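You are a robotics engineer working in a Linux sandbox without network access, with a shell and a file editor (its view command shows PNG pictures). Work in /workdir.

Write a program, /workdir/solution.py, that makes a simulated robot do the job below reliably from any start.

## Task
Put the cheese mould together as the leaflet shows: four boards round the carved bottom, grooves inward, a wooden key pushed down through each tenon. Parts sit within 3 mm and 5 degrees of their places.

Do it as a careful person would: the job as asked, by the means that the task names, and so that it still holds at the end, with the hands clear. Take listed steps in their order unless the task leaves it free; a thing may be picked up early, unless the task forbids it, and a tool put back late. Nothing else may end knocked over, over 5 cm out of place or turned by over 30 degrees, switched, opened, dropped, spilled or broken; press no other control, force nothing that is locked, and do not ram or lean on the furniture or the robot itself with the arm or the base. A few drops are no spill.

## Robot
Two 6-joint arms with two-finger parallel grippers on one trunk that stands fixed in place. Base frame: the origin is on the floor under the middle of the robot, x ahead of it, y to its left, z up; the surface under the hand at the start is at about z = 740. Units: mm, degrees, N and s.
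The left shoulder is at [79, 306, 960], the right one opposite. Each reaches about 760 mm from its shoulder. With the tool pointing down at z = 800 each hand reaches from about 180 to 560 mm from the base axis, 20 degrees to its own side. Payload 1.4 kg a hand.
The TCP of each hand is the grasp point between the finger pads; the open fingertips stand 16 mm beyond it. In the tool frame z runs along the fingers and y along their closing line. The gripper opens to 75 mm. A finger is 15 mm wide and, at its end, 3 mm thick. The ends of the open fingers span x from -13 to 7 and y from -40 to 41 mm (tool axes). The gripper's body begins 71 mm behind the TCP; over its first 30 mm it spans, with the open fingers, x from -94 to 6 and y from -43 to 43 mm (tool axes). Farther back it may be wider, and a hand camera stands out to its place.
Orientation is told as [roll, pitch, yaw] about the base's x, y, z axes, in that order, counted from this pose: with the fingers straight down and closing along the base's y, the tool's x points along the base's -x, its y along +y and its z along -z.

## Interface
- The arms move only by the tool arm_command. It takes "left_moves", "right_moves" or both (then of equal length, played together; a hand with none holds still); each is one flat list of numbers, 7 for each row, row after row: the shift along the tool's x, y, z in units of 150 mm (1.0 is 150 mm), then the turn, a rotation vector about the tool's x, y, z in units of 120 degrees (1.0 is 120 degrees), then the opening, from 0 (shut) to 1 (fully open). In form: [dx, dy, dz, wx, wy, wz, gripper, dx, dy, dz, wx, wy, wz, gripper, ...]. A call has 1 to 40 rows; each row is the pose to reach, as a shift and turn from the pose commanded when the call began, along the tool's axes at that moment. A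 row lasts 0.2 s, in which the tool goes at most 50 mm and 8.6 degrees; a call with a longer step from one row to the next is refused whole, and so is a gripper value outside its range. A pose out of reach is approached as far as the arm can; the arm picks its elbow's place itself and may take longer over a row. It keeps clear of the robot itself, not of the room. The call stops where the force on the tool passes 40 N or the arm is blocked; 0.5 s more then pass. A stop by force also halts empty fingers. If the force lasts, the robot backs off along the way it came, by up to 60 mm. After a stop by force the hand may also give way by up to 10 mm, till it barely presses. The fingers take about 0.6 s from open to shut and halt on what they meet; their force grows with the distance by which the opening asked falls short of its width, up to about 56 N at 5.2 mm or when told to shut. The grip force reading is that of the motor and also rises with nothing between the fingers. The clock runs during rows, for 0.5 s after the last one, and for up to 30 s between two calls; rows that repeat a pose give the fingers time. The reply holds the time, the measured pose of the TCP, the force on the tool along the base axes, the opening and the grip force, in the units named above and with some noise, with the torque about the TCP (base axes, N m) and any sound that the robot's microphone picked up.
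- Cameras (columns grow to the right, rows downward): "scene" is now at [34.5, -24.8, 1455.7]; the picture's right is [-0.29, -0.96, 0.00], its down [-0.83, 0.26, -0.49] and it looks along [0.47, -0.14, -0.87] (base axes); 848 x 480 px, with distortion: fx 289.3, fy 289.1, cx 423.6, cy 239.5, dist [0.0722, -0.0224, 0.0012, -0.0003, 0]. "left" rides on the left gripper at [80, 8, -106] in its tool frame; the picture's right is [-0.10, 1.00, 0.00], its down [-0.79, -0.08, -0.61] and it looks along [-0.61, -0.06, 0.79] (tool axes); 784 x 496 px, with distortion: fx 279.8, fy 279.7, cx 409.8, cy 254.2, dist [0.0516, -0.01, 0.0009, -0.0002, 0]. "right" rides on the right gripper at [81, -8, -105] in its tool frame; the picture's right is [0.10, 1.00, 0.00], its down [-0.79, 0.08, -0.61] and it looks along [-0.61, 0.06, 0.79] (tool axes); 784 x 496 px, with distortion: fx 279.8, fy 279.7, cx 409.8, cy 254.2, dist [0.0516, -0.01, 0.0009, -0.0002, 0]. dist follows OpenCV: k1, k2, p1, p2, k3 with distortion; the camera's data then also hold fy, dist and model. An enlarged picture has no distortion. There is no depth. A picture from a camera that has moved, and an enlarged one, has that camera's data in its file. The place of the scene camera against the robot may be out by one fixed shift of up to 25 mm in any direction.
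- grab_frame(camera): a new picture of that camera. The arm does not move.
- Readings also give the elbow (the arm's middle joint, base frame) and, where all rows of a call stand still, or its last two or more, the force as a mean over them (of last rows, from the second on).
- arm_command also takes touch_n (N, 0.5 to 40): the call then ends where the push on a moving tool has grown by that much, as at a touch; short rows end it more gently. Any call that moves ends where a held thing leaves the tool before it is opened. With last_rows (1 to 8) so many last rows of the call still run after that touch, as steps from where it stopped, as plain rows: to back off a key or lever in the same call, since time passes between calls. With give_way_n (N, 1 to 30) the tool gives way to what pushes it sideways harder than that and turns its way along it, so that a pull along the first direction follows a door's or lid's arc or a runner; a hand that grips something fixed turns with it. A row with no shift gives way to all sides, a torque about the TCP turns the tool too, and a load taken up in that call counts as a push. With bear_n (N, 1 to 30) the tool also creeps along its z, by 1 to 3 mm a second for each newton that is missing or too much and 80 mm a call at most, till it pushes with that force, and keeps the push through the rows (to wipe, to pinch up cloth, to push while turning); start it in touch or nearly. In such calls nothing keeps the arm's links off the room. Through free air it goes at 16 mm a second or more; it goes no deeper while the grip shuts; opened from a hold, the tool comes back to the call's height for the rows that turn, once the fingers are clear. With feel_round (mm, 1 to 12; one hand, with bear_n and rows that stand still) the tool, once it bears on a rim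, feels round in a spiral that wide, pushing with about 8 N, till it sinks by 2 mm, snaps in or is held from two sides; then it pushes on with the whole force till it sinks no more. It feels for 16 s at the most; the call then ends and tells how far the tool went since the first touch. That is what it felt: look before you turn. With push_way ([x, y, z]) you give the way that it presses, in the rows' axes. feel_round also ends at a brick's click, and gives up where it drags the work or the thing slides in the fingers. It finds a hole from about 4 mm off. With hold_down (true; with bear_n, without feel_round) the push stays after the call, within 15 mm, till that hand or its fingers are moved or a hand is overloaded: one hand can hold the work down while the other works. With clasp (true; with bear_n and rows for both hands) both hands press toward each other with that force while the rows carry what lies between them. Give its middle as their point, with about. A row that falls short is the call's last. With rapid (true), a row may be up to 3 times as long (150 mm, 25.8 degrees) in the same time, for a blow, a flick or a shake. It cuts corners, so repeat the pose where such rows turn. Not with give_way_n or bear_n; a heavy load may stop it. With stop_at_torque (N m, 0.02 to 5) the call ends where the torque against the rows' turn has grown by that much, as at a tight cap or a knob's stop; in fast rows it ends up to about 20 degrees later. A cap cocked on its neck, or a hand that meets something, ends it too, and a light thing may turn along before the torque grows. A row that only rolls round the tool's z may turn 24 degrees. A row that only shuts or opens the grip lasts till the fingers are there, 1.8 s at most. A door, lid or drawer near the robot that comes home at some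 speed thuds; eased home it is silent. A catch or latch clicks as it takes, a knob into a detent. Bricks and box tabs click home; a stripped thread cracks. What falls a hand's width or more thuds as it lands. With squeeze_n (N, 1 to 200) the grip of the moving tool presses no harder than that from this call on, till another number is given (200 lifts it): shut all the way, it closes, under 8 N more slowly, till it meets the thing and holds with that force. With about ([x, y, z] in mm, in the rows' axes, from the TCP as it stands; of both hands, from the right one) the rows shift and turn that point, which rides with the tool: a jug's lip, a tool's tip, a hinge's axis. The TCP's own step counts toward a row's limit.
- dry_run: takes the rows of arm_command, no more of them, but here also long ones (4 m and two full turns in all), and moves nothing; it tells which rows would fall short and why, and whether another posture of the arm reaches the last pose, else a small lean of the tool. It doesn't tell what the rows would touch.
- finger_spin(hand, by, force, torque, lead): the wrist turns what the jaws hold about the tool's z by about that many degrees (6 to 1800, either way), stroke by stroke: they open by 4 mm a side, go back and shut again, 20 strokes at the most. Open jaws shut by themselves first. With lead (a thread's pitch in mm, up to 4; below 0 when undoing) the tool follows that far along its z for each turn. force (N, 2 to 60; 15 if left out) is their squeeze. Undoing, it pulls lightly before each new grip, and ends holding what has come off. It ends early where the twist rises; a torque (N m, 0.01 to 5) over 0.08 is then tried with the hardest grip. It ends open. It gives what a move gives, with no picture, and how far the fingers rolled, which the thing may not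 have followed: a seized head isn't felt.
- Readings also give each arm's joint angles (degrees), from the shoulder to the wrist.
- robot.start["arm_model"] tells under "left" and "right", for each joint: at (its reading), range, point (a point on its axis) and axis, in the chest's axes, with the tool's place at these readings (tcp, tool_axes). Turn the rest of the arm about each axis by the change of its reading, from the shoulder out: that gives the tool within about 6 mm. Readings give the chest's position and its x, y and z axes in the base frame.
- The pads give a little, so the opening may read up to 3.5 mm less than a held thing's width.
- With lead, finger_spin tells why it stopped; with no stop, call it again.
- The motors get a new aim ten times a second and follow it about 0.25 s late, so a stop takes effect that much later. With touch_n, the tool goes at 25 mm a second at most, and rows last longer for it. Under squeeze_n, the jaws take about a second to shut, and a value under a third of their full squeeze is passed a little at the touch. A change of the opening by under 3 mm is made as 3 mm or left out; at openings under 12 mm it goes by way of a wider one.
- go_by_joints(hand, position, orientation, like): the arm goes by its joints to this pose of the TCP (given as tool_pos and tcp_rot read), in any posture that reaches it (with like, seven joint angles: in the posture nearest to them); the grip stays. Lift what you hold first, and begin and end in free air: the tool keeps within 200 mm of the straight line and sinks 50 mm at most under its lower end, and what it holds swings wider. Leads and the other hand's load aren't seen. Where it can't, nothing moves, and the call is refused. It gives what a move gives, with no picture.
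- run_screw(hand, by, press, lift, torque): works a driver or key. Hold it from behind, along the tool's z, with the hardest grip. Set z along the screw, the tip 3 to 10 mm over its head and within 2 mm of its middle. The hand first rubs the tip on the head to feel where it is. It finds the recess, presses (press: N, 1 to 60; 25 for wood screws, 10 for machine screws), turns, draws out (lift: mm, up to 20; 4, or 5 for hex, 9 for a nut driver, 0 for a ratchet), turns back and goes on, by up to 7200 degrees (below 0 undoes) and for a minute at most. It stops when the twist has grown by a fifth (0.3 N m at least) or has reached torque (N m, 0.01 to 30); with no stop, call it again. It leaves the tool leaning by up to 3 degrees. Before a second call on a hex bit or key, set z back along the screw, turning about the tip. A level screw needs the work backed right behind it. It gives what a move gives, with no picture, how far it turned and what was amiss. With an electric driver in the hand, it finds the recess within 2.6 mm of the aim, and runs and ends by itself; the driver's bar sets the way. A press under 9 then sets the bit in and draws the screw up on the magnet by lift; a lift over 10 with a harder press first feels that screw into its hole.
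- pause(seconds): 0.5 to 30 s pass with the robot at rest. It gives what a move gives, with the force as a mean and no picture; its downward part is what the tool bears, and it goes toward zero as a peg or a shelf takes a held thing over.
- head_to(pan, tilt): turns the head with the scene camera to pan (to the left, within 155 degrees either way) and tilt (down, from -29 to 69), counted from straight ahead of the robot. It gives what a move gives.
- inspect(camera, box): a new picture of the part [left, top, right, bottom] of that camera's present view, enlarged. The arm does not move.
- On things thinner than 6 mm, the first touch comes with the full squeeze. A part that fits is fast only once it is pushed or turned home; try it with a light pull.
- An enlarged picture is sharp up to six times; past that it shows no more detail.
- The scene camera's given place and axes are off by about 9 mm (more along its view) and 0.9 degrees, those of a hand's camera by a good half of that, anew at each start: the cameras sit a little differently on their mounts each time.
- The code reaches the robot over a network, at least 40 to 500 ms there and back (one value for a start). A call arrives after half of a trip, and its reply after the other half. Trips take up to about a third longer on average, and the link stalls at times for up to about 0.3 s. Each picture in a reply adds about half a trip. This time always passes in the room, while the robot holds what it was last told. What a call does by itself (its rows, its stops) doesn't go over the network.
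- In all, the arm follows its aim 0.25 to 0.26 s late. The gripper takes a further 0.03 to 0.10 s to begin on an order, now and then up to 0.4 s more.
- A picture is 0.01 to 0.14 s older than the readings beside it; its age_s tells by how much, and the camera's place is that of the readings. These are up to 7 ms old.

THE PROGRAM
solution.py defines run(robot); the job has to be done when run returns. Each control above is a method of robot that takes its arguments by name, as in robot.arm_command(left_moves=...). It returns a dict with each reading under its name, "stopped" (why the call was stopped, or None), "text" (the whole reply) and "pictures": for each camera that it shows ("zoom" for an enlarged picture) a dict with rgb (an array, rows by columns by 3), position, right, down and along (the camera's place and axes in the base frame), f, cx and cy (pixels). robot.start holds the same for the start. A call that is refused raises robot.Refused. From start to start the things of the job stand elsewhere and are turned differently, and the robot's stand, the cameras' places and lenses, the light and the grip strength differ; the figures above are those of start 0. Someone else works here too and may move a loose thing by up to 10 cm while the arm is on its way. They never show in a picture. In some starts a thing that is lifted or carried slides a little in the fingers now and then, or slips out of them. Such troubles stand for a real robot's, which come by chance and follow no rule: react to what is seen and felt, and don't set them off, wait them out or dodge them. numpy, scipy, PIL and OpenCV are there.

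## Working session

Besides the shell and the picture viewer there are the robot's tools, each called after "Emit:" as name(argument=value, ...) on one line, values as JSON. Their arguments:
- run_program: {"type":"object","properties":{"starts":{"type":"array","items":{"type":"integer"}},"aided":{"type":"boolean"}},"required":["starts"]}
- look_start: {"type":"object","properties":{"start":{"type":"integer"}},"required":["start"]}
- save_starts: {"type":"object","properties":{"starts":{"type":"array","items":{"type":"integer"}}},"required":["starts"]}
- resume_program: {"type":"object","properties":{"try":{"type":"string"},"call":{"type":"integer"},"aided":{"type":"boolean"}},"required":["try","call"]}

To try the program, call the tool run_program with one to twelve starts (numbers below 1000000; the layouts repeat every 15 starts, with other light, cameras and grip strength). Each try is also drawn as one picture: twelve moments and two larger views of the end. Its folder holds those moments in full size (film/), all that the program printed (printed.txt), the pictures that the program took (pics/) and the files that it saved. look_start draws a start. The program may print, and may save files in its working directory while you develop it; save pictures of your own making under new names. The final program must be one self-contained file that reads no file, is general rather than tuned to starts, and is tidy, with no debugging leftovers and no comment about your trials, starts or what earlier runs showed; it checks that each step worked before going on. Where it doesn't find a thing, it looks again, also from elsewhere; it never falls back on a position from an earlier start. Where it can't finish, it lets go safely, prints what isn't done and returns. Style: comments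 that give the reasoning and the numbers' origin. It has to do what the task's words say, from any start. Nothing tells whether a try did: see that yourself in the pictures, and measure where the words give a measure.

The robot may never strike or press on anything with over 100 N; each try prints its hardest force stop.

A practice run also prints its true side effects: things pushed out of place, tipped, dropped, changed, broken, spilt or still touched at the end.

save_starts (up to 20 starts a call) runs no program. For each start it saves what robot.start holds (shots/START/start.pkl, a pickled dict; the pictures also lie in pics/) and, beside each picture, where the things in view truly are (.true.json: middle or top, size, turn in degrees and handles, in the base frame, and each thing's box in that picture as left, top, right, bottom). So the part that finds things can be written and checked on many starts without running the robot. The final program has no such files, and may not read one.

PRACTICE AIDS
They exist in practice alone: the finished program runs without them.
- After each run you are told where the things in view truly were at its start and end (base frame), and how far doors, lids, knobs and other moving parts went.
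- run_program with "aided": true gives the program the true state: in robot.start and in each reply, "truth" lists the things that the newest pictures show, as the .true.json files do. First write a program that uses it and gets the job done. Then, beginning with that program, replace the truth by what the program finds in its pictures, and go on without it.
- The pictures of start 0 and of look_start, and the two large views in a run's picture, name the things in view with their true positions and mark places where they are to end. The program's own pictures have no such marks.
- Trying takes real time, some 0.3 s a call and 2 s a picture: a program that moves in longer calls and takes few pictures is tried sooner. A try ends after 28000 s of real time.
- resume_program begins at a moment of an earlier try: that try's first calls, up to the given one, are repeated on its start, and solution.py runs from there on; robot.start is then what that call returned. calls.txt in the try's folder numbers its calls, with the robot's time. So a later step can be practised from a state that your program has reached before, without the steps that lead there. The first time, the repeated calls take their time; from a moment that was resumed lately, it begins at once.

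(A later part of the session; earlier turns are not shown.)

```bash
cd /workdir; cat src/55_mould.py src/60_finding.py src/70_planning.py
```

```text
# ---------------------------------------------------------------- the mould
# It is built where both arms reach it with their fingers straight down: the tenon boards near and
# far, the mortise boards left and right.

SEAT_TURNS = {"tenon": (90, -90), "mortise": (0, 180)}
# How far from its seat (x, y, z and angle) a part has begun to go in, and how far it counts as home.
# The latter is the job's 3 mm and 5 degrees, less the pictures' error; a tenon board may still
# slide along its groove, as the mortise boards will centre it.
ENTERED = {"tenon": (25, 7, 8, 8), "mortise": (8, 46, 8, 8), "key": (4, 4, KEY_NECK, 20)}
AT_HOME = {"tenon": (6, 2.2, 2.2, 3), "mortise": (2.5, 2.2, 2.2, 3), "key": (2, 2, 2.2, 4)}


def mould_frame(world):
    """The bottom's pose, with that one of its four like ways round which faces the robot."""
    pose = world.pose(world.known("bottom")[0])
    return pose @ turn("z", wrap(yaw_of(pose), 90) - yaw_of(pose))


def board_places(frame, kind):
    return [frame @ turn("z", angle) @ shift(y=-SEAT) for angle in SEAT_TURNS[kind]]


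class Seat:
    """A place for a part, given in the frame of the part that bears it."""

    def __init__(self, world, kind, base, place):
        self.world, self.kind, self.base, self.place = world, kind, base, place

    def pose(self, part=None):
        """A key may be either way round; the way nearer to the part's own is taken."""
        pose = self.world.pose(self.base) @ self.place
        flipped = part and self.kind == "key" and pose[:3, 0] @ self.world.pose(part)[:3, 0] < 0
        return pose @ turn("z", 180) if flipped else pose

    def offset(self, part):
        """The part's shift from the seat along the seat's axes, and its angle to it."""
        twist = to_twist(inv(self.pose(part)) @ self.world.pose(part))
        turned = twist[3:5] if self.base.kind == "holder" else twist[3:]  # a holder's holes are round
        return np.r_[twist[:3], np.degrees(np.linalg.norm(turned))]

    def has(self, part, limits=ENTERED):
        return np.all(abs(self.offset(part)) < limits[self.kind])

    def sitter(self, limits=ENTERED):
        return next((part for part in self.world.known(self.kind) if not part.hand and self.has(part, limits)), None)


def seats(world, kind):
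    """The mould's seats for a kind of part, as far as what bears them is there."""
    if kind == "key":  # its head's shoulders rest on the tenon
        return [Seat(world, kind, board, shift(x, 0, TENON_Z[1] - KEY_NECK) @ turn("z", 90))
                for board in in_mould(world, "tenon") for x in both(np.mean(KEY_HOLE_X))]
    return [Seat(world, kind, bottom, inv(world.pose(bottom)) @ place)
            for bottom in world.known("bottom") for place in board_places(mould_frame(world), kind)]


def holder_seats(world):
    return [Seat(world, "key", holder, shift(x, 0, KEY_IN_HOLDER) @ turn("z", 90))
            for holder in world.known("holder") for x in both(HOLDER_HOLE)]


def in_mould(world, *kinds):
    return [seat.sitter() for kind in kinds for seat in seats(world, kind) if seat.sitter()]


def is_upright(pose):
    return pose[2, 2] > 0.9


def undone(world):
    """What the job still lacks, in words."""
    lacks = {kind: KINDS.count(kind) - sum(bool(seat.sitter(AT_HOME)) for seat in seats(world, kind)) for kind in AT_HOME}
    return [f"{count} of the {kind}{'s' if kind == 'key' else ' boards'}" for kind, count in lacks.items() if count]


# ---------------------------------------------------------------- finding the parts

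CELL = 3.0
GRID_X, GRID_Y = np.arange(190, BACK - 10, CELL), np.arange(-700, 700, CELL)
UPRIGHT = np.eye(4)
# The ways in which each kind comes to rest on the table, from its own frame to a frame on the table.
FALLEN = shift(0, BOARD_TOP / 2, BOARD_FACE) @ turn("x", 90)
RESTS = {"bottom": [UPRIGHT], "mortise": [UPRIGHT, FALLEN], "tenon": [UPRIGHT, FALLEN], "holder": [UPRIGHT],
         "key": [shift(0, KEY_TOP / 2, KEY_FACE) @ turn("x", 90)]}


def likeness(world, picture, colour):
    """For each pixel, the chance that it has this colour. What other wood hides, or a part already
    found, may be anything."""
    tints = tint(cv2.GaussianBlur(picture.rgb, (0, 0), 0.8)) - table_tint(world, picture)
    odds = np.array([np.exp(-0.5 * np.minimum(unlikeness(tints, np.array(n)), 40)) for n in range(ANY)])
    chance = (odds[colour] + 0.35 * (odds[PINE:GREY].sum(0) - odds[colour])) / (odds.sum(0) + 1e-3)
    eye = world.camera(picture.camera)[0]
    hidden = np.zeros(chance.shape, np.uint8)
    for part in world.known():
        for low, high in part.shape.boxes:
            pixels = picture.project(eye, carry(world.pose(part), box(*zip(low, high))))[0]
            cv2.fillConvexPoly(hidden, cv2.convexHull(pixels.round().astype(np.int32)), 1)
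    return np.where(hidden, 0.3, chance).astype(np.float32)


def likely_poses(world, picture, kind):
    """Poses at which a kind of part may rest, best first. Its colour must fill its cross-sections at
    three heights, and must not go on round it at all of them."""
    shape, eye = SHAPES[kind], world.camera(picture.camera)[0]
    chance = likeness(world, picture, shape.colour)
    ground = np.stack(np.meshgrid(GRID_X, GRID_Y, [TABLE], indexing="ij"), -1)[:, :, 0]
    span = np.arange(-36, 37) * CELL
    patch = np.stack(np.meshgrid(span, span, [0], indexing="ij"), -1).reshape(-1, 3)
    found = []
    for rest in RESTS[kind]:
        low, high = np.percentile(carry(rest, shape.corners)[:, 2], (0, 100))
        heights = low + (high - low) * np.array([0.08, 0.63, 0.94])
        layers = [picture.sample(picture.project(eye, ground + (0, 0, z))[0], chance) for z in heights]
        yaws = np.arange(0, {"bottom": 90, "key": 360}.get(kind, 180), 5)
        scores = []
        for yaw in yaws:
            cuts = [shape.holds(carry(inv(turn("z", yaw) @ rest), patch + (0, 0, z))).reshape(len(span), -1) for z in heights]
            core = np.all(cuts, 0).astype(np.uint8)
            rim = cv2.dilate(core, np.ones((7, 7))) - cv2.dilate(core, np.ones((3, 3)))
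            filled = [cv2.filter2D(layer, -1, cut / cut.sum()) for layer, cut in zip(layers, cuts)]
            scores.append(np.mean(filled, 0) - 0.7 * cv2.filter2D(np.min(layers, 0), -1, rim / rim.sum()))
        best, turned = np.max(scores, 0), np.argmax(scores, 0)
        for i, j in np.argwhere((best == cv2.dilate(best, np.ones((11, 11)))) & (best > 0.35)):
            found.append((best[i, j], on_table(GRID_X[i], GRID_Y[j], yaws[turned[i, j]]) @ rest))
    return [pose for _, pose in sorted(found, key=lambda entry: -entry[0])]


def try_poses(rig, part, guesses, camera):
    """Looks closely at each guess (a pose, its spread, and what it is relative to) and keeps the best fit."""
    world = rig.world
    before, best = world.save(), None
    least = 0.5  # parts not yet found may hide some of the outline
    for pose, size, jacobian in guesses:
        world.put_by(part, pose, size, jacobian)
        part.star = 0.0
        picture = rig.take_picture(camera, carry(pose, part.shape.corners), 25)
        share = world_from(world, picture, within=14.0)[part] or 0
        if share > least and apart(pose, world.pose(part))[0] < 45:
            least, best = share, world.save()
        world.restore(before)
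        if least > 0.8:
            break
    world.restore(best or before)
    return best is not None


def fitted_places(world, kind):
    """Guesses for a part that the others may half hide: a key in a hole, the bottom between two
    tenon boards, a board in a mould that has been begun."""
    if kind == "key":
        holes = [seat for seat in holder_seats(world) + seats(world, kind) if not seat.sitter()]
        return [(seat.pose(), spread(0.7, (2, 2, 12)), world.part(seat.base)[1]) for seat in holes]
    if kind == "bottom":
        return [(world.pose(a) @ shift(y=SEAT), flat_spread(UPRIGHT, 4, 2), world.part(a)[1])
                for a, b in itertools.combinations(world.known("tenon"), 2) if apart(world.pose(a), world.pose(b))[0] < 2 * SEAT + 15]
    begun = kind in SEAT_TURNS and in_mould(world, *SEAT_TURNS)
    return [(seat.pose(), flat_spread(UPRIGHT, 8, 3), world.part(seat.base)[1]) for seat in seats(world, kind) if not seat.sitter()] if begun else []


def find_missing(rig, picture):
    world = rig.world

    def vacant(pose, kind):
        middle = carry(pose, [SHAPES[kind].middle + (0, 0, 15 * (kind == "key"))])
        return not any(part.shape.holds(carry(inv(world.pose(part)), middle), 1)[0] for part in world.known())

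    for kind in RESTS:
        for part in [part for part in world.parts if part.kind == kind and part.anchor is None]:
            if try_poses(rig, part, fitted_places(world, kind), picture.camera):
                continue
            poses = [pose for pose in likely_poses(world, picture, kind) if vacant(pose, kind)][:4]
            unrelated = np.zeros((6, len(world.state)))
            try_poses(rig, part, [(pose, flat_spread(pose, 40, 10), unrelated) for pose in poses], picture.camera)


# ---------------------------------------------------------------- planning

HOVER = 905.0       # the tool's height on its way: a carried board then clears the seated keys by 30 mm
LEEWAY = 4.0        # degrees kept from the joints' limits, for the arm's errors and for corrections
SITE_X = 350.0      # nearer, a hand's camera would meet the trunk; farther, the far seat is out of reach
BOARD_GRIP = 46.0   # height of the grasp on a board; the fingertips stay 10 mm above the bottom's face
FINGERTIP = np.array([7.5, 0, 14.6])  # in the tool's frame
KEY_GRIP = 60.0     # on a key; the fingertips stay 5 mm above the boards when it is seated


def dots(shape, spacing):
    """Points all over the outside of a shape's solids."""
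    points = []
    for solid in shape.solids:
        for a, b, c in solid[ConvexHull(solid).simplices]:
            count = int(max(np.linalg.norm([b - a, c - a, c - b], axis=1)) / spacing) + 1
            points += [a + ((b - a) * i + (c - a) * j) / count for i in range(count + 1) for j in range(count + 1 - i)]
    return np.array(points)[np.unique(np.round(np.array(points) * 2 / spacing), axis=0, return_index=True)[1]]


FINGER_DOTS = {sign: dots(shape, 8) for sign, shape in FINGERS.items()}
BODY_DOTS = np.vstack([dots(PALM, 30), dots(CAMERA_MOUNT, 25)])
PART_DOTS = {kind: dots(shape, 16) for kind, shape in SHAPES.items()}


def hand_dots(pose, opening):
    return carry(pose, np.vstack([FINGER_DOTS[sign] + (0, sign * opening / 2, 0) for sign in (1, -1)] + [BODY_DOTS]))


def obstacles(world, without=()):
    return [(part.shape, world.pose(part)) for part in world.known() if not part.hand and part not in without]


def gap(points, things):
    """The least distance from points to any of the things, up to 60 mm."""
    points, least = np.reshape(points, (-1, 3)), 60.0
    for shape, pose in things:
        local = carry(inv(pose), points)
        local = local[np.linalg.norm(local - shape.middle, axis=1) < shape.radius + least]
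        outside = np.maximum(np.maximum(shape.boxes[:, :1] - local, local - shape.boxes[:, 1:]), 0)
        least = np.linalg.norm(outside, axis=2).min(initial=least)
    return least


def hand_gap(poses, opening, things):
    points = hand_dots(np.array(poses), opening)
    return min(gap(points, things + [(TRUNK, np.eye(4))]), points[..., 2].min() - TABLE + 4, BACK - points[..., 0].max())


def spare_angle(world, hand, poses):
    """The leeway at true poses. The arm's own errors count: a pose must be in reach as the arm reads it."""
    return leeway(hand, poses, np.degrees(world.state[world.slots[hand, "zeros"]]))


def reaches(world, hand, poses, spare=LEEWAY):
    """Whether the hand can be at these poses and go straight up from them, clear of the boards."""
    above = shift(z=np.clip(HOVER - poses[..., 2, 3], 0, 50)) @ poses
    return np.minimum(spare_angle(world, hand, poses), spare_angle(world, hand, above)) > spare


def overhead(world, hand, pose):
    """A pose raised to the height of travel, and drawn towards the shoulder as far as reach requires."""
    inward = arm_base(hand)[:2] - pose[:2, 3]
    options = shift(*np.outer(inward / np.linalg.norm(inward), np.arange(0, 81, 8)), max(HOVER - pose[2, 3], 0)) @ pose
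    return options[np.argmax(np.minimum(spare_angle(world, hand, options), LEEWAY))]


@dataclass
class Grasp:
    hand: str
    hold: np.ndarray     # the tool in the part's frame, once it is gripped
    take: np.ndarray     # the same as the fingers begin to close; closing rocks or turns the part into the hold
    opening: float
    cost: float

    def approach(self, pose):
        """The tool's pose at a part, and the one from which it moves straight in."""
        return pose @ self.take, pose @ self.take @ shift(z=-50)


def board_holds(kind, for_seating):
    """Holds on a board's top edge, and their costs. For seating, the tool stands nearly upright
    and a little towards its camera, which then sees the board's near end from straight above."""
    alongs = {"tenon": (5, -20, 30, 48, -45), "mortise": (26, 0, -30, 50, -55, 75, -75)}[kind][:1 if for_seating else None]
    pitches = (0, 12) if for_seating else (0, 12, 24, 36, -12, -24)
    return [(turn("z", way) @ shift(-along, 0, BOARD_GRIP) @ turn("y", -pitch) @ DOWN, abs(pitch) / 12 + abs(along) / 30)
            for way in (0, 180) for along in alongs for pitch in pitches]


def board_grasps(kind, for_seating):
    """A board too far away for an upright tool is taken with the fingers leaning across it: it
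    rocks onto the pads as they close, about a line below the grasp."""
    grasps = []
    for (hold, cost), lean, hand in itertools.product(board_holds(kind, for_seating), (0, 7, -7, 14, -14, 21, -21, 28, -28), HANDS):
        take = shift(z=25) @ turn("x", lean) @ shift(z=-25) @ hold
        needed = 2 * BOARD_FACE + 2 * (BOARD_TOP - 25) * abs(np.sin(np.radians(lean)))
        grasps += [Grasp(hand, hold, take, needed + spare, cost + (lean / 9) ** 2 + (spare < 15)) for spare in (20, 11)]
    return grasps


def key_grasps():
    """A key is held by its broad faces. It is loose in the holder's round hole, so it can be taken
    a little askew."""
    return [Grasp(hand, hold, turn("z", twist) @ shift(z=KEY_NECK) @ turn("x", lean) @ shift(z=-KEY_NECK) @ hold, 30,
                  abs(pitch) / 8 + abs(lean) / 4 + abs(twist) / 12)
            for hand, way, pitch in itertools.product(HANDS, (0, 180), (0, 10, 20))
            for hold in [turn("z", way) @ shift(z=KEY_GRIP) @ turn("y", -pitch) @ DOWN]
            for lean, twist in itertools.product((0, 4, -4, 8, -8), (0, 12, -12))]


def workable(world, part, pose, grasps, things=None, most=1):
    """The cheapest of the grasps that reach a part at this pose and keep clear of the others."""
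    things = obstacles(world, [part]) if things is None else things
    found = []
    for hand in HANDS:
        own = [grasp for grasp in grasps if grasp.hand == hand]
        tools = pose @ np.array([grasp.take for grasp in own]).reshape(-1, 4, 4)
        found += itertools.compress(own, reaches(world, hand, tools))
    rated = []
    for grasp in sorted(found, key=lambda grasp: grasp.cost):
        if len(rated) >= most and grasp.cost > rated[most - 1].cost:
            break
        room = hand_gap(grasp.approach(pose), grasp.opening, things)
        if room > 2:
            rated = sorted(rated + [replace(grasp, cost=grasp.cost + max(12 - room, 0) / 2)], key=lambda g: g.cost)
    return rated[:most]


def seating_poses(kind, seat):
    """Where a part must be able to go to be seated: the seat, and where its way in begins."""
    start = {"tenon": shift(y=-25), "mortise": shift(y=-60), "key": shift(z=45)}[kind]
    return np.array([seat, seat @ start])


def seating_grasps(world, kind, seat):
    """Those that can bring a part of this kind into the seat."""
    grasps = key_grasps() if kind == "key" else board_grasps(kind, for_seating=True)
    if kind == "mortise":  # it takes the hand on its own side, as the other has to watch from across the mould
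        grasps = [grasp for grasp in grasps if SIDE[grasp.hand] * seat[1, 1] < 0]
    ways = [seat @ turn("z", way) for way in ((0, 180) if kind == "key" else (0,))]
    verdicts = {}
    for grasp in grasps:
        if (grasp.hand, grasp.hold.tobytes()) not in verdicts:
            tools = [seating_poses(kind, way) @ grasp.hold for way in ways]
            verdicts[grasp.hand, grasp.hold.tobytes()] = any(
                reaches(world, grasp.hand, poses).all() and hand_gap(poses, 30, []) > 8 for poses in tools)
    return [grasp for grasp in grasps if verdicts[grasp.hand, grasp.hold.tobytes()] and grasp.cost < 7]


def next_errand(world, kind):
    """The part to seat next, its seat, and the grasp that takes it there (None if there is none).
    A part that has begun to go in comes first. The others are shared out among the seats at the
    least cost; a hand should keep to its own side, so as to carry nothing over the mould."""
    open_seats = [seat for seat in seats(world, kind) if not seat.sitter(AT_HOME)]
    if not open_seats:
        return None
    begun = [seat for seat in open_seats if seat.sitter()][:1]
    parts = [seat.sitter() for seat in begun] or [part for part in world.known(kind) if part not in in_mould(world, kind)]
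    if not parts:
        raise Trouble(f"a {kind} is missing")
    options = {}
    for seat in begun or open_seats:
        aside = (seat.pose() - mould_frame(world))[1, 3]
        wanted = [replace(grasp, cost=grasp.cost + 2 * (SIDE[grasp.hand] * aside < -40))
                  for grasp in seating_grasps(world, kind, seat.pose())]
        for part in parts:
            options[part, seat] = next(iter(workable(world, part, world.pose(part), wanted)), None)

    def cost(pair):
        return options[pair].cost if options[pair] else 15

    pairs = min((list(zip(parts, order)) for order in itertools.permutations(begun or open_seats)), key=lambda pairs: sum(map(cost, pairs)))
    part, seat = min(pairs, key=cost)
    return part, seat, options[part, seat]


def route(world, hand, goal, opening):
    """Poses to travel by. Where the direct way would swing something into the trunk or the things
    at the back, or run a joint to its end, the hand first draws to the middle of its reach and
    does its turning there."""
    start, load, things = world.pose(hand), world.held(hand), obstacles(world)

    def drawn_in(pose, upright):
        outward = pose[:2, 3] - arm_base(hand)[:2]
        x, y = arm_base(hand)[:2] + outward * 380 / np.linalg.norm(outward)
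        level = tool(x, y, HOVER + 25, heading_of(pose))
        return level if upright else shift(*level[:3, 3] - pose[:3, 3]) @ pose

    def room(stops):
        poses = np.vstack([sweep(hand, a, b, 14) for a, b in itertools.pairwise([start, *stops])])
        least = min(hand_gap(poses, opening, things), 15 + 30 * (spare_angle(world, hand, poses[:-1]).min() - 1.5))
        if load:
            points = carry(poses @ load.anchor, PART_DOTS[load.kind][::3])
            least = min(least, gap(points, things + [(TRUNK, np.eye(4))]), BACK + 5 - points[..., 0].max())
        return min(least, 15)

    options = [[goal]] + [[drawn_in(pose, upright) for pose in poses] + [goal]
                          for poses in ([start], [goal], [start, goal]) for upright in (False, True)]
    return next((stops for stops in options if room(stops) == 15), None) or max(options, key=room)


def keep_clear(frame):
    """The ground that building the mould takes: the mortise boards come from beyond the tenons' tips."""
    return Shape(ANY, [box(both(BOARD_END + 8), both(BOARD_END + 58), (0, BOARD_TOP))]), frame


def drag_way(start, *stops):
    """The bottom's poses on its way by these points; it keeps its turn."""
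    corners = [start] + [on_table(*stop, yaw_of(start)) for stop in stops]
    return [pose for a, b in itertools.pairwise(corners) for pose in line(a, b, 12)]


def choose_site(world):
    """The site and the bottom's way there. The holders stay where they are; the fewer boards
    have to be moved, the better."""
    start, fixed = mould_frame(world), obstacles(world, world.known("bottom", "tenon", "mortise"))
    boards = [carry(world.pose(board), PART_DOTS[board.kind]) for board in world.known("tenon", "mortise")]
    fixed_dots = np.vstack([carry(world.pose(part), PART_DOTS[part.kind]) for part in world.known("holder", "key")])
    options = []
    for y, via in itertools.product((0, 15, -15, 30, -30, 45, -45, 60, -60, 80, -80), ([], [(start[0, 3], 0)], [(SITE_X, start[1, 3])])):
        site, way = on_table(SITE_X, y, 0), drag_way(start, *via, (SITE_X, y))
        taken = [keep_clear(site)] + [(SHAPES["bottom"], pose) for pose in way]
        crowding = max(10 - gap(fixed_dots, taken[:1]), 0) + max(15 - gap(carry(np.array(way), PART_DOTS["bottom"]), fixed), 0)
        moves = sum(gap(points, taken) < 12 for points in boards)
        options.append((2 * crowding + moves + (y / 35) ** 2 + 0.7 * bool(via), site, way))
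    return min(options, key=lambda option: option[0])[1:]


def drag_hold(world, way):
    """The hand that can follow the bottom's way for longest, and its poses, pressing on the middle."""
    things, options = obstacles(world, world.known("bottom")), []
    for hand, heading, pitch in itertools.product(HANDS, range(-90, 91, 15), (0, 12, 24, 36)):
        poses = shift(*np.array(way)[:, :2, 3].T, TABLE + PLATE_Z[1]) @ turn("z", heading) @ turn("y", -pitch) @ DOWN @ shift(*-FINGERTIP)
        steps = np.argmin(np.r_[reaches(world, hand, poses, 8), False])
        options.append((len(way) - steps + pitch / 12 + abs(heading) / 200, hand, poses[:steps]))
    for _, hand, poses in sorted(options, key=lambda option: option[0]):
        if len(poses) >= min(len(way), 4) and hand_gap(poses[::2], 0, things) > 10:
            return hand, poses
    raise Trouble("no way to move the bottom")


def spin_hold(world, site):
    """A hand and its poses that turn the bottom towards the site's turn. Pushed from the side near
    one corner, it turns about the opposite corner of its foot; that edge is chosen which also takes
    it nearest to the site."""
    frame, things, options = mould_frame(world), obstacles(world, world.known("bottom")), []
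    angle = np.clip(-yaw_of(frame), -25, 25)
    for edge, hand, heading in itertools.product((0, 90, 180, 270), HANDS, (0, 180)):
        pivot = frame @ turn("z", edge) @ shift(-45 * np.sign(angle), 45)
        motion = pivot @ turn("z", np.linspace(0, angle, 8)) @ inv(pivot)
        touch = frame @ turn("z", edge) @ shift(48 * np.sign(angle), -PLATE_EDGE - 3, 24)
        poses = np.vstack([[touch @ shift(y=-14)], motion @ touch]) @ turn("z", heading) @ DOWN
        if reaches(world, hand, poses, 8).all() and hand_gap(poses, 0, things) > 8:
            options.append((apart(motion[-1] @ frame, site)[0] + 20 * np.ptp([poses[0, 1, 1], 1]), hand, poses))
    if not options:
        raise Trouble("no way to turn the bottom")
    return min(options, key=lambda option: option[0])[1:]


def cheapest(world, places, grasps):
    """For each place, what each grasp costs there, as far as reach alone tells."""
    return np.array([np.where(reaches(world, grasp.hand, places @ grasp.take), grasp.cost, np.inf) for grasp in grasps]
                    + [np.full(len(places), np.inf)])


def parking(world, board, reserved, wanted):
    """A grasp, and a free place to stand a board, from where the wanted grasps can take it. Each
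    of their lists stands for one seat; the more of them are served, the better."""
    things, pose = obstacles(world, [board]), world.pose(board)
    general = board_grasps(board.kind, for_seating=False)
    if board.hand:
        takes = [Grasp(board.hand, inv(board.anchor), inv(board.anchor), 0, 0)]
    else:
        takes = [grasp for hand in HANDS for way in (1, -1) for grasp in workable(
            world, board, pose, [grasp for grasp in general if grasp.hand == hand and grasp.hold[1, 1] * way > 0], things, most=10)]
    x, y, yaw = [axis.ravel() for axis in np.meshgrid(np.arange(260, 590, 30), np.arange(-510, 511, 30), np.arange(0, 360, 15))]
    places = on_table(x, y, yaw)
    corners = carry(places, board.shape.corners)
    aside = corners[..., 1] - np.mean([world.pose(holder)[1, 3] for holder in world.known("holder")])  # from the table's middle
    places = places[(corners[..., 0].min(1) > 215) & (corners[..., 0].max(1) < 650) & (abs(aside).max(1) < 520)]
    setting = cheapest(world, places, [replace(grasp, take=grasp.hold) for grasp in takes])
    places, setting = places[setting.min(0) < np.inf], setting[:, setting.min(0) < np.inf]
    cost = setting.min(0) + np.linalg.norm(places[:, :2, 3] - pose[:2, 3], axis=1) / 200
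    for grasps in filter(None, wanted):
        # A place that serves no wanted grasp is still a gain if it is nearer to the hand that is wanted.
        away = np.min([np.linalg.norm(places[:, :2, 3] - arm_base(grasp.hand)[:2], axis=1) for grasp in grasps], 0)
        direct = cheapest(world, places, [grasp for grasp in grasps if grasp.cost < 3.5]).min(0)
        cost += np.minimum(direct, 6 + np.maximum(away, 400) / 25) / len(wanted)
    best = None
    for n in np.argsort(cost):
        if best and cost[n] > best[0]:
            break
        room = gap(carry(places[n], PART_DOTS[board.kind][::3]), things + reserved)
        total, grasp = cost[n] + max(45 - room, 0) / 6, takes[setting[:, n].argmin()]
        if room > 15 and (not best or total < best[0]) and hand_gap([places[n] @ grasp.hold], 40, things) > 8:
            best = total, grasp, places[n]
    if not best:
        raise Trouble(f"no way to move a {board.kind} board")
    return best[1:]
```

```bash
cd /workdir; cat src/80_handling.py src/85_seating.py
```

```text
# ---------------------------------------------------------------- handling

def rise(rig, hand):
    """Straight up till the fingers are clear of the boards, then on to the height of travel."""
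    if (low := TABLE + BOARD_TOP + 22 - rig.world.pose(hand)[2, 3]) > 5:
        rig.push(hand, (0, 0, low))
    if rig.world.pose(hand)[2, 3] < HOVER - 10:
        rig.push(hand, (overhead(rig.world, hand, rig.world.pose(hand)) - rig.world.pose(hand))[:3, 3])


def go_to(rig, hand, goal, opening=None):
    """Up, and over to a pose at the height of travel."""
    rise(rig, hand)
    load = rig.world.held(hand)
    for stop in route(rig.world, hand, goal, 20 if load else opening or rig.opening[hand]):
        rig.travel(hand, stop, opening)
    if load:
        rig.world.loosen(load, in_fingers(load, 1.5))
        check_grip(rig, load)


def rest(rig, hand):
    if apart(rig.world.pose(hand), rest_pose(hand))[0] > 70:
        go_to(rig, hand, rest_pose(hand))


def go_over(rig, hand, pose, opening=None):
    """Brings a hand above a pose, with the other out of its way. Before it goes down, the scene
    camera checks that nothing has been moved meanwhile."""
    rest(rig, OTHER[hand])
    go_to(rig, hand, overhead(rig.world, hand, pose), opening)
    for part in rig.look("scene", [part for part in rig.world.known() if not part.hand]):
        rig.see("scene", [part], margin=25)


def settle(rig, hand, goal, within):
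    """Moves until the readings, as corrected, are at the goal."""
    for _ in range(3):
        if max(apart(rig.world.pose(hand), goal)) < within:
            break
        rig.move(hand, goal)


def is_gripped(world, part):
    thickness = 2 * (KEY_FACE if part.kind == "key" else BOARD_FACE)
    return thickness - 4.5 < world.width[part.hand] < thickness + 2.5  # the pads give by up to 3.5 mm


def check_grip(rig, part):
    if not is_gripped(rig.world, part):
        raise Trouble(f"the {part.kind} is not in the fingers")


def take(rig, part, grasp):
    world, hand = rig.world, grasp.hand
    go_over(rig, hand, grasp.approach(world.pose(part))[1], grasp.opening)
    rig.see(hand, [part], margin=40)
    settle(rig, hand, grasp.approach(world.pose(part))[1], 4)
    rig.see(hand, [part], margin=20)
    settle(rig, hand, world.pose(part) @ grasp.take @ shift(z=-36), 2.5)
    settle(rig, hand, world.pose(part) @ grasp.take, 2.5)
    rig.see(hand, [part], margin=20)
    settle(rig, hand, world.pose(part) @ grasp.take, 2.5)
    rig.grip(hand, 0)
    # Closing lays the part flat on the pads; along them it stays where it was.
    astray = to_twist(inv(world.pose(hand)) @ world.pose(part) @ grasp.take) * (1, 0, 1, 0, 1, 0)
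    world.put(part, from_twist(astray) @ inv(grasp.hold), in_fingers(part, 1.5) + spread(0.3, 0.3), hand)
    check_grip(rig, part)


def lift(rig, part):
    rig.push(part.hand, (0, 0, 45), step=12)
    check_grip(rig, part)
    rig.see(part.hand, [part], margin=20)


def release(rig, part, opening=38.0):
    """Opens the fingers where the part is, and goes up."""
    world, hand = rig.world, part.hand
    strain = (rig.aim[hand] - world.read[hand])[:3, 3] * (1, 1, 0)
    if np.linalg.norm(strain) > 5:  # else the hand would spring sideways, and a finger would drag the part up
        rig.push(hand, strain * (4 / np.linalg.norm(strain) - 1))
    pose, jacobian = world.part(part)
    rig.grip(hand, opening)
    if part.kind == "key":
        world.put_by(part, pose, spread(1.5, 3), jacobian)
    else:
        world.put_by(part, on_table(*pose[:2, 3], yaw_of(pose)), flat_spread(UPRIGHT, 1.5, 1), jacobian)
    rig.play(hand, line(rig.aim[hand], rig.aim[hand] @ shift(z=-50), 15))
    rig.see(hand, [part], margin=30)


def bring(rig, part, pose, step=20.0):
    rig.move(part.hand, pose @ inv(part.anchor), step)


def set_down(rig, board, place):
    go_over(rig, board.hand, place @ inv(board.anchor))
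    for height in (50, 8, -2):
        rig.look(board.hand, [board], margin=50)
        check_grip(rig, board)
        bring(rig, board, shift(z=height) @ place, 20 if height > 0 else 4)
    release(rig, board)


def park(rig, board, reserved, wanted):
    grasp, place = parking(rig.world, board, reserved, wanted)
    if not board.hand:
        take(rig, board, grasp)
        lift(rig, board)
    set_down(rig, board, place)


PRESS = 12.0  # the arm gives by about 2.5 mm a newton, so this presses with about 5 N


def drag(rig, way):
    """The bottom is too wide to grip. The shut fingers press on its middle and slide it along."""
    world, bottom = rig.world, rig.world.known("bottom")[0]
    hand, poses = drag_hold(world, [world.pose(bottom), *way])
    go_over(rig, hand, poses[0], 0)
    rig.see(hand, [bottom], margin=30)
    settle(rig, hand, shift(z=12) @ poses[0], 4)
    rig.see(hand, [bottom])
    rig.move(hand, shift(z=-PRESS) @ poses[0], step=6)
    # The hand trails its aim by 2 cm, so the end is aimed at more than once.
    for stretch in [poses[first:first + 6] for first in range(1, len(poses), 6)] + [poses[-1:]] * 3:
        before, lag = world.pose(hand), rig.lag(hand)
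        if len(stretch) == 1 and np.linalg.norm((before - stretch[0])[:2, 3]) < 6:
            break
        level = shift(z=before[2, 3] - poses[0, 2, 3])
        rig.play(hand, [world.to_reading(hand, pose) @ lag for pose in line(before, level @ stretch[0], 12) + list(level @ stretch[1:])])
        moved = carry(world.pose(hand), [FINGERTIP]) - carry(before, [FINGERTIP])
        world.put_by(bottom, shift(*moved[0, :2]) @ world.pose(bottom), flat_spread(UPRIGHT, 6, 6), world.hand(hand)[1])
        rig.see(hand, [bottom], margin=50)
    # The lag is taken back first, or the fingertips would skid as they lift.
    rig.play(hand, line(rig.aim[hand], shift(z=4) @ world.read[hand], 6))
    rig.push(hand, (0, 0, 50))
    world.loosen(bottom, flat_spread(UPRIGHT, 2, 2))
    rig.see(hand, [bottom], margin=25)


def spin(rig, site):
    world, bottom = rig.world, rig.world.known("bottom")[0]
    hand, poses = spin_hold(world, site)
    go_over(rig, hand, poses[0], 0)
    rig.see(hand, [bottom], margin=30)
    settle(rig, hand, shift(z=25) @ poses[0], 4)
    rig.see(hand, [bottom], margin=30)
    settle(rig, hand, poses[0], 3)
    lag = rig.lag(hand)
    rig.play(hand, [world.to_reading(hand, pose) @ lag for pose in line(poses[0], poses[1], 7) + list(poses[2:])])
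    world.put_by(bottom, poses[-1] @ inv(poses[1]) @ world.pose(bottom), flat_spread(UPRIGHT, 6, 6), world.hand(hand)[1])
    rig.move(hand, poses[-1] @ inv(poses[1]) @ poses[0])
    rise(rig, hand)
    rig.see(hand, [bottom], margin=60)


# ---------------------------------------------------------------- seating the parts
# A move ends nearly as far off, by chance, as the joints have play. So each joint is tried, looked
# at, and tried again; a miss only nudges the loose parts along by a few millimetres.

TENON_DEPTH = BOARD_END - SHOULDER  # how deep a tenon is in its mortise when the shoulder is met


class Feed:
    """Moves a held part, always with the same last few millimetres. The joints' friction is then
    the same each time, and the lag that it causes is learnt from move to move."""

    def __init__(self, rig, part, back):
        self.rig, self.part, self.back = rig, part, shift(*back)
        self.lag, self.gains = rig.lag(part.hand), itertools.chain((1, 0.7, 0.5), itertools.repeat(0.35))

    def to(self, pose, learn=True):
        rig, hand = self.rig, self.part.hand
        goal = rig.world.to_reading(hand, pose @ inv(self.part.anchor))
        aim = goal @ self.lag
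        rig.play(hand, line(rig.aim[hand], self.back @ aim, 6, 2) + line(self.back @ aim, aim, 2))
        check_grip(rig, self.part)
        if learn:
            self.lag = self.lag @ from_twist(to_twist(inv(rig.world.read[hand]) @ goal) * next(self.gains))


def jostle(world, mm):
    """Whatever is in the mould may have been moved by a touch."""
    for part in world.known("bottom", "tenon", "mortise", "key"):
        if not part.hand and np.linalg.norm((world.pose(part) - mould_frame(world))[:2, 3]) < 125:
            world.loosen(part, flat_spread(UPRIGHT, mm, mm / 2))


def lower(rig, board, pose, view):
    """Brings a board down to the table at a pose that is worked out anew after each look."""
    for height in (48, 10, 1.5):
        view()
        bring(rig, board, shift(z=height) @ pose(), 20 if height > 5 else 4)


def seat_tenon_board(rig, board, seat):
    """Sets the board down beside the bottom and slides its groove over the bottom's edge, until
    the bottom, and the other board if that is there, begin to give way."""
    world = rig.world
    boards = [board] + in_mould(world, "tenon")

    def view():
        rig.see(board.hand, [seat.base, *boards])

    def out(part):
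        return np.linalg.norm((world.pose(part) - mould_frame(world))[:2, 3]) - SEAT

    if not seat.has(board):
        go_over(rig, board.hand, seat.pose() @ shift(y=-24) @ inv(board.anchor))
        lower(rig, board, lambda: seat.pose() @ shift(y=-24), view)
    feed = Feed(rig, board, -7 * seat.pose()[:3, 1])
    for attempt, goal in enumerate([-15, -7] + [2.5] * 6):
        view()
        trace_step("tenon", np.round([out(part) for part in boards], 1), inv(seat.pose()) @ world.pose(board))
        if max(map(out, boards)) < 0.5 and abs(seat.offset(board)[0]) < 2:
            return release(rig, board)
        feed.to(seat.pose() @ shift(0, goal, -0.2 * attempt))  # a board that is too high would push the bottom away
        jostle(world, 1.5 if goal > 0 else 0.1)
    raise Trouble("a tenon board would not go over the bottom's edge")


def tenon_tips(world, pose):
    """The middles of the two tenons' tips that point at a mortise board at this pose."""
    tips = [carry(world.pose(board), [(end * BOARD_END, 0, np.mean(TENON_Z)) for end in (1, -1)]) for board in world.known("tenon")]
    return np.array([pair[np.linalg.norm(pair - pose[:3, 3], axis=1).argmin()] for pair in tips])


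def tenon_depths(world, pose):
    """How deep the two tenons are in a mortise board at this pose."""
    return BOARD_FACE - carry(inv(pose), tenon_tips(world, pose))[:, 1]


def push_home(rig, board, view):
    """The keys need the mortise boards home to within a millimetre, which the pictures barely tell.
    So the board is pushed on until the whole mould gives way."""
    world = rig.world
    others = in_mould(world, "tenon", "mortise")
    ahead, before = world.pose(board)[:3, 1], [world.pose(other)[:3, 3] for other in others]
    for _ in range(6):
        rig.push(board.hand, 3 * ahead, 2)
        jostle(world, 2.0)
        view()
        moved = [(world.pose(other)[:3, 3] - start) @ ahead for other, start in zip(others, before)]
        trace_step("home", np.round(moved, 1), np.eye(4), [tenon_depths(world, world.pose(o)).round(1) for o in [board] + in_mould(world, "mortise")])
        if min(moved, default=0) > 1.2:
            break
    release(rig, board)


def seat_mortise_board(rig, board, seat):
    """The tenons have under a millimetre of play in the mortises and no chamfer at their sides.
    So the board comes a little askew and takes them one at a time; the first then follows it
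    sideways to where the second fits. The fingers hide one tenon from the hand's own camera, so the
    other hand watches from across the mould."""
    world, hand, tenons = rig.world, board.hand, rig.world.known("tenon")
    lead = 8.0
    ends = np.sign(carry(inv(seat.pose()), tenon_tips(world, seat.pose()))[:, 0])
    mortises = np.array([(end * np.mean(MORTISE_X), BOARD_FACE, np.mean(MORTISE_Z)) for end in ends])

    def aim(depths, shares):
        """The board's pose with the tips so deep in it, centred on them by these shares."""
        tips = tenon_tips(world, seat.pose())
        yaw = np.degrees(np.arctan2(*(ends @ tips)[1::-1]) + np.arcsin(ends @ depths / (2 * SEAT)))
        offsets = carry(turn("z", yaw), mortises - np.outer(depths, (0, 1, 0)))
        return shift(z=-0.2) @ on_table(*np.average(tips - offsets, 0, shares)[:2], yaw)

    def view():
        points = np.vstack([carry(world.pose(board), board.shape.corners), carry(seat.pose(), box(both(80), (40,), (50,)))])
        for camera in (OTHER[hand], hand):
            rig.see(camera, [board, *tenons], points, 15)

    first = np.arange(2) == np.argmax(tenon_depths(world, seat.pose()))
    if not seat.has(board):
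        go_over(rig, hand, aim(-22 - lead * ~first, first) @ inv(board.anchor))
    lookout = tool(*(seat.pose() @ (0, 200, 0, 1))[:2], HOVER, yaw_of(seat.pose()) - 90) @ turn("y", -10)
    go_to(rig, OTHER[hand], lookout, FULL_OPENING)
    if not seat.has(board):
        lower(rig, board, lambda: aim(-22 - lead * ~first, first), view)
    feed, goals = Feed(rig, board, -7 * seat.pose()[:3, 1]), itertools.chain((-14, -7, -2.5), itertools.repeat(2.7))
    for _ in range(30):
        view()
        depths = tenon_depths(world, world.pose(board))
        trace_step("mortise", depths.round(1), inv(seat.pose()) @ world.pose(board), (carry(inv(world.pose(board)), tenon_tips(world, seat.pose()))[:, 0] - mortises[:, 0]).round(1))
        inside, goal = depths > 1.2, next(goals)
        if depths.min() > TENON_DEPTH - 3.5:
            return push_home(rig, board, view)
        if inside.all():
            feed.to(aim(np.full(2, min(depths.min() + 13, TENON_DEPTH + 1)), (1, 1)))
        elif inside.any():
            feed.to(aim(goal + lead * inside, ~inside))
        else:
            # Misses push a tenon back; then the other one goes first.
            first = np.arange(2) == np.argmax(tenon_depths(world, seat.pose()) + 5 * first)
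            feed.to(aim(goal - lead * ~first, first))
        jostle(world, 2.0 if goal > 0 else 0.2)
    raise Trouble("a mortise board would not go over the tenons")


def seat_key(rig, key, seat):
    """The key is pointed across its width, but not across its thickness. If it lands beside the
    hole, it is lifted and tried again."""
    world, hand = rig.world, key.hand
    rim = KEY_NECK  # its height over the seat when its tip is level with the hole's rim

    def over(height):
        return seat.pose(key) @ shift(z=height)

    def view():
        points = np.vstack([over(rim)[:3, 3], carry(world.pose(key), [(0, 0, 0), (0, 0, 45)])])
        rig.see(hand, [key, seat.base], points, 35)

    if not seat.has(key):
        # Of its two ways round, that one is taken which leaves the hand's camera on the robot's side.
        ways = [seat.pose() @ turn("z", way) @ inv(key.anchor) for way in (0, 180)]
        go_over(rig, hand, max(ways, key=lambda way: leeway(hand, way, 0)))
        for height in (rim + 45, rim + 28):
            view()
            bring(rig, key, over(height))
    # It comes down a little slantwise along the mortise board, so that all joints are kept moving.
    feed, goals = Feed(rig, key, over(0)[:3, :3] @ (2.5, 0, 12)), iter((rim + 16, rim + 9, rim + 3))
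    for _ in range(20):
        view()
        height, angle = seat.offset(key)[2:]
        trace_step("key", 0, inv(over(0)) @ world.pose(key))
        if height < 1.0 and angle < 2:
            return release(rig, key, 20)
        if height < rim - 2:
            bring(rig, key, over(max(height - 14, -2.5)), 4)
        elif height < rim + 1:
            rig.push(hand, (0, 0, 8), 4)
            feed.to(over(rim + 3))
        elif goal := next(goals, None):
            feed.to(over(goal))
        else:
            feed.to(over(rim - 4.5), learn=False)
        if seat.offset(key)[2] < rim + 1:
            world.loosen(key, in_fingers(key, 0.5))
            jostle(world, 0.5)
    raise Trouble("a key would not go into its hole")


SEATING = {"tenon": seat_tenon_board, "mortise": seat_mortise_board, "key": seat_key}
```

```bash
cd /workdir; cat src/90_run.py dev/hooks.py dev/draw.py tools/steps.sh dev/replay.py dev/ck.py; ls runs
```

```text
# ---------------------------------------------------------------- the job

def secure(rig):
    """After trouble: forgets what has left the fingers, lets go of what stands, and lifts the hands."""
    world = rig.world
    for hand in HANDS:
        if part := world.held(hand):
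            rig.grip(hand, 0)
            if not is_gripped(world, part):
                part.anchor = part.hand = None
            elif part.kind == "key":
                if any(seat.has(part) and seat.offset(part)[2] < KEY_NECK - 6 for seat in seats(world, "key") + holder_seats(world)):
                    release(rig, part, 20)
            elif world.pose(part)[2, 3] < TABLE + 4:
                release(rig, part)
        rise(rig, hand)


def survey(rig):
    """With the arms out of the way, checks what is believed and finds what is missing."""
    world = rig.world
    for hand in HANDS:
        if not world.held(hand):
            rest(rig, hand)
    for part in world.known():
        if not part.hand and rig.look("scene", [part], margin=25):
            part.anchor = None
    if len(world.known()) < len(world.parts):
        find_missing(rig, rig.take_picture("scene", box((230, BACK), both(650), (TABLE, TABLE + BOARD_TOP)), 0))
    if len(world.known()) < len(world.parts):
        raise Trouble("not all parts were found")


def calibrate(rig, hand):
    """Two wide views of the parts tell the arm's errors; the fingers' outline, its camera's place."""
    world = rig.world
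    for pose, opening in ((tool(380, 200 * SIDE[hand], 960), FULL_OPENING), (tool(380, 60 * SIDE[hand], 930, -60 * SIDE[hand]), 30)):
        rest(rig, OTHER[hand])
        go_to(rig, hand, pose, opening)
        world_from(world, rig.take_picture(hand, carry(pose, box(both(300), both(300), (100,)))))
        absorb(world, rig.take_picture(hand, carry(world.pose(hand), box((-30, 8), both(opening / 2 + 18), (-40, 15)))), [], fingers=True)
    world_from(world, rig.take_picture(hand, carry(pose, box(both(300), both(300), (100,)))))
    rig.calibrated.add(hand)


def find_groove(rig, board):
    """The scene camera sees neither face of a board that points at it; a hand looks from the side."""
    world, pose = rig.world, rig.world.pose(board)
    views = [(hand, shift(*pose[:2, 3]) @ turn("z", yaw_of(pose) + bearing) @ tool(-distance, 0, 930))
             for distance in (70, 130, 190) for bearing in (90, -90, 60, -60, 120, -120, 40, -40, 140, -140) for hand in HANDS]
    for hand, view in views:
        if board.star >= 1:
            return
        if reaches(world, hand, view) and hand_gap([view], FULL_OPENING, []) > 20:
            go_over(rig, hand, view, FULL_OPENING)
            rig.see(hand, [board])
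    raise Trouble("a board's groove could not be made out")


def place_bottom(rig):
    """Step 1: clears the site and the way to it of boards, and slides the bottom there."""
    world = rig.world
    site, way = choose_site(world)
    taken = [keep_clear(site)] + [(SHAPES["bottom"], pose) for pose in way[::2]]
    for board in world.known("tenon", "mortise"):
        if gap(carry(world.pose(board), PART_DOTS[board.kind]), taken) < 12:
            wanted = [seating_grasps(world, board.kind, seat) for seat in board_places(site, board.kind)]
            park(rig, board, taken, wanted)
    for _ in range(9):
        here = mould_frame(world)
        distance, angle = apart(here, site)
        if distance > (40 if angle > 4 else 15):
            ahead = np.argmin([apart(here, pose)[0] for pose in way])
            drag(rig, drag_way(here, way[min(ahead + 2, len(way) - 1)][:2, 3]) + way[ahead + 3:])
        elif angle > 4:
            spin(rig, site)
        else:
            return
    raise Trouble("the bottom would not slide to its place")


def place_all(rig, kind):
    """Steps 2 to 4. A board that no seating grasp reaches, or whose groove would face the wrong
    way, is first stood somewhere else."""
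    world = rig.world
    for _ in range(10):
        if not (errand := next_errand(world, kind)):
            return
        part, seat, grasp = errand
        if grasp:
            take(rig, part, grasp)
            if not seat.has(part):
                lift(rig, part)
            SEATING[kind](rig, part, seat)
        elif kind != "key" and not seat.has(part):
            park(rig, part, [keep_clear(mould_frame(world))], [seating_grasps(world, kind, seat.pose())])
        else:
            raise Trouble(f"no hand can take a {kind} to its seat")
    raise Trouble(f"a {kind} would not stay in its seat")


def unload(rig, part):
    """Finds a place for what a hand still holds after trouble."""
    world = rig.world
    if part.kind != "key":
        return park(rig, part, [keep_clear(mould_frame(world))], [])
    for seat in seats(world, "key") + holder_seats(world):
        tools = seat.pose() @ turn("z", np.array([0, 180])) @ inv(part.anchor)
        if not seat.sitter() and reaches(world, part.hand, tools).any():
            return seat_key(rig, part, seat)
    raise Trouble("no hole for the key in the hand")


def work(rig):
    """The leaflet's steps, from wherever things stand. Each step's parts lock those of the one before."""
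    world = rig.world
    for part in filter(None, map(world.held, HANDS)):
        unload(rig, part)
    for hand in HANDS:
        if hand not in rig.calibrated:
            calibrate(rig, hand)
    for board in world.known("tenon", "mortise"):
        if board not in in_mould(world, board.kind):
            find_groove(rig, board)
    if not in_mould(world, "tenon"):
        place_bottom(rig)
    for kind, lock in (("tenon", "mortise"), ("mortise", "key")):
        if not in_mould(world, lock):
            place_all(rig, kind)
    place_all(rig, "key")


def run(robot):
    rig = Rig(robot)
    rig.note(robot.head_to(pan=0, tilt=60))
    rig.world.head = camera_pose(robot.grab_frame(camera="scene")["pictures"]["scene"])
    for _ in range(5):
        try:
            secure(rig)
            survey(rig)
            if not undone(rig.world):
                print("The mould is together.")
                return
            work(rig)
        except Trouble as trouble:
            print(f"Looking again: {trouble}.")
    print("Not in place:", ", ".join(undone(rig.world)))
# ---- development hooks (never in the final program)
import time as _time, os as _os, traceback as _tb
_S={'n':0,'rig':None}; _log=open('log.txt','w',buffering=1)
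def L(*a): print(*a,file=_log)
def f1(v): return '['+' '.join('%.1f'%x for x in np.ravel(v))+']'
def tw(T): t=to_twist(T); return f1(t[:3])+f1(np.degrees(t[3:]))
def trace_step(name,s,T,*more): L('  >>',name,s,tw(T),*more)
_absorb=absorb
def absorb(world,picture,*a,**k):
    o=_absorb(world,picture,*a,**k); _S['last']=(picture,o)
    _os.makedirs('ov',exist_ok=True); cv2.imwrite('ov/%03d.jpg'%_S['n'],overlay(world,picture,o),[1,92])
    sh=[(p,agreement(world,o,p)) for p in world.known()] if len(o.rows) else []
    L('  pic',_S['n'],picture.camera,' '.join('%s%d:%.2f'%(p.kind[0],world.parts.index(p),s) for p,s in sh if s is not None))
    return o
_tp=Rig.take_picture
def _take(self,*a,**k): _S['n']+=1; _S['rig']=self; return _tp(self,*a,**k)
Rig.take_picture=_take
_play=Rig.play
def _p(self,hand,poses,**k):
    try: _play(self,hand,poses,**k)
    finally: L('  mv',hand,len(poses),'t%.0f'%self.reply['t'],f1(self.world.pose(hand)[:3,3]),'lag',f1(self.world.read[hand][:3,3]-self.aim[hand][:3,3]),'F',f1(self.reply[hand+'_force']),'w',self.reply[hand+'_width'],self.reply.get('sound','') or '',self.reply['stopped'] or '')
Rig.play=_p
def _wrap(name):
    f=globals()[name]
    def g(rig,*a,**k):
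        L(name.upper(),*[('%s%d@%s'%(x.kind,rig.world.parts.index(x),f1(rig.world.pose(x)[:3,3])) if isinstance(x,Part) else '%s c%.1f o%.0f'%(x.hand,x.cost,x.opening) if isinstance(x,Grasp) else f1(x.pose()[:3,3]) if isinstance(x,Seat) else x) for x in a if not isinstance(x,(list,np.ndarray))])
        try: return f(rig,*a,**k)
        except Trouble as t:
            if not hasattr(t,'seen'): t.seen=1; L('TROUBLE',t,'in',name); print('in',name,'pic',_S['n'],end=': ')
            raise
    globals()[name]=g
for _n in 'secure survey unload calibrate find_groove take lift set_down release park drag spin seat_tenon_board seat_mortise_board seat_key let_go stand_up squeeze'.split():
    if _n in globals(): _wrap(_n)
SEATING={k:globals()[v.__name__] for k,v in SEATING.items()}
_run=run
def run(robot):
    t=_time.time()
    try: _run(robot)
    except Trouble: pass
    print('real %.0f s, %d pictures'%(_time.time()-t,_S['n']))
import pickle as _pk
_look=Rig.look
def _lk(self,camera,parts,*a,**k):
    w=self.world; tp=self.take_picture; keep={}
    def grab(*a,**k):
        p=tp(*a,**k)
        keep['d']=dict(saved=[w.state.copy(),w.cov.copy(),[(q.anchor,q.hand,q.star) for q in w.parts]],read=dict(w.read),width=dict(w.width),mount=w.mount,head=w.head,tt=dict(w.table_tint),
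                       pic=dict(camera=p.camera,given=p.given,rgb=p.rgb.astype(np.uint8),size=p.size,focal=p.focal,centre=p.centre))
        return p
    self.take_picture=grab
    try: r=_look(self,camera,parts,*a,**k)
    finally: del self.take_picture
    if r or _S.get('keep'):
        _os.makedirs('dump',exist_ok=True); _pk.dump(keep['d'],open('dump/%03d.pkl'%_S['n'],'wb'))
    return r
Rig.look=_lk
_S['keep']=True
# checkpoints: ck/CALL.pkl at every pick; dev/resume.txt (run call) loads one
class _Count:
    def __init__(s,r): s.__dict__['r']=r
    def __getattr__(s,k):
        v=getattr(s.r,k)
        if k in('start','Refused'): return v
        def g(**kw):
            _S['calls']=_S.get('calls',0)+1
            return v(**kw)
        return g
def _ck(rig):
    w=rig.world; _os.makedirs('ck',exist_ok=True)
    d=dict(saved=w.save(),w={k:getattr(w,k) for k in('read','width','mount','head','table_tint')},r={k:v for k,v in rig.__dict__.items() if k not in('world','robot','reply')})
    _pk.dump(d,open('ck/%d.pkl'%_S['calls'],'wb')); L('CHECKPOINT',_S['calls'])
_pick=take
def take(rig,*a,**k): _ck(rig); return _pick(rig,*a,**k)
_sec=secure
def secure(rig): _ck(rig); return _sec(rig)
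_init=Rig.__init__
def _ri(self,robot):
    if robot.start['t']>0:
        run,call=open('/workdir/dev/resume.txt').read().split()
        d=_pk.load(open(f'/workdir/runs/{run}/ck/{call}.pkl','rb')); _S['calls']=int(call)
        self.world=World(_pk.load(open('/workdir/shots/0/start.pkl','rb'))); self.world.restore(d['saved']); self.world.__dict__.update(d['w']); self.__dict__.update(d['r'])
        self.robot=robot; self.reply=robot.start
    else: _init(self,robot)
Rig.__init__=_ri
_run2=run
def run(robot): _run2(_Count(robot))
def overlay(world,picture,outline,name=None):
    """found points green, missed red; redrawn at the present estimate"""
    im=np.ascontiguousarray(picture.rgb.astype(np.uint8)[...,::-1]).copy()
    if len(outline.rows):
        found=getattr(outline,'found',np.ones(len(outline.rows),bool))
        for p,t,f,m in zip(outline.pixels,outline.tangent,found,outline.is_mark):
            a,b=[tuple(int(v) for v in np.round((p+s*2.5*t)*16)) for s in(-1,1)]
            cv2.line(im,a,b,(255,255,0) if f else (255,0,255),1,cv2.LINE_AA,4)
    if name: cv2.imwrite(name,im)
    return im
#!/bin/sh
# steps.sh RUN: the main steps of each start
for d in /workdir/runs/$1*; do echo "== $(basename $d)"; grep -E "^(TAKE|DRAG|SPIN|SEAT|TROUBLE|UNLOAD|SET_DOWN|STAND)" $d/log.txt | sed -E 's/@\[[^]]*\]//; s/ \[.*//; s/_(TENON|MORTISE)_BOARD|_KEY//; s/(SEAT|SET_DOWN) .*/\1/; s/TAKE //; s/ o[0-9]+$//; s/(t)enon|(m)ortise|(k)ey/\1\2\3/; s/left/L/; s/right/R/' | cut -c1-70 | tr '\n' ';'; echo; done
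exec(open('/workdir/dev/lib.py').read()); exec(open('/workdir/dev/draw.py').read())
import pickle,sys,glob
np.set_printoptions(precision=2,suppress=True,linewidth=200)
_st=pickle.load(open(sorted(glob.glob('/workdir/shots/*/start.pkl'))[0],'rb'))
def load(run,n):
    d=pickle.load(open(f'/workdir/runs/{run}/dump/{int(n):03d}.pkl','rb'))
    w=World(_st); w.restore(d['saved']); w.read,w.width,w.mount,w.head,w.table_tint=d['read'],d['width'],d['mount'],d['head'],d['tt']
    p=Picture.__new__(Picture); p.__dict__.update(d['pic']); p.rgb=p.rgb.astype(np.float32)
    return w,p
if __name__=='__main__':
    ims=[]
    for n in sys.argv[2:]:
        w,p=load(sys.argv[1],n); before={q:w.pose(q) for q in w.known()}
        o=Outline(w,p,w.known(),False); o.found[:]=True; ims.append(overlay(w,p,o))
        o=absorb(w,p); ims.append(overlay(w,p,o))
        print(n,[(q.kind[0]+str(w.parts.index(q)),round(agreement(w,o,q),2),np.round(apart(before[q],w.pose(q)),1).tolist()) for q in w.known() if agreement(w,o,q) is not None])
    cv2.imwrite('/workdir/pics/s.png',np.vstack([np.hstack([cv2.resize(i,(784,496)) for i in ims[k:k+2]]) for k in range(0,len(ims),2)]))
exec(open('/workdir/dev/replay.py').read().split("if __name__")[0])
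def ck(run,n=None):
    fs=sorted(glob.glob(f'/workdir/runs/{run}/ck/*.pkl'),key=lambda f:int(f.split('/')[-1][:-4]))
    d=pickle.load(open(fs[-1] if n is None else f'/workdir/runs/{run}/ck/{n}.pkl','rb'))
    w=World(_st); w.restore(d['saved']); w.__dict__.update(d['w']); return w
016_start17
016_start22
016_start34
016_start43
017_start17
017_start22
017_start34
017_start43
018_start17
018_start34
019_start17
019_start34
020_start45
020_start46
020_start48
020_start50
020_start51
020_start54
021_start63
021_start65
021_start67
021_start68
021_start69
021_start70
021_start71
021_start72
```

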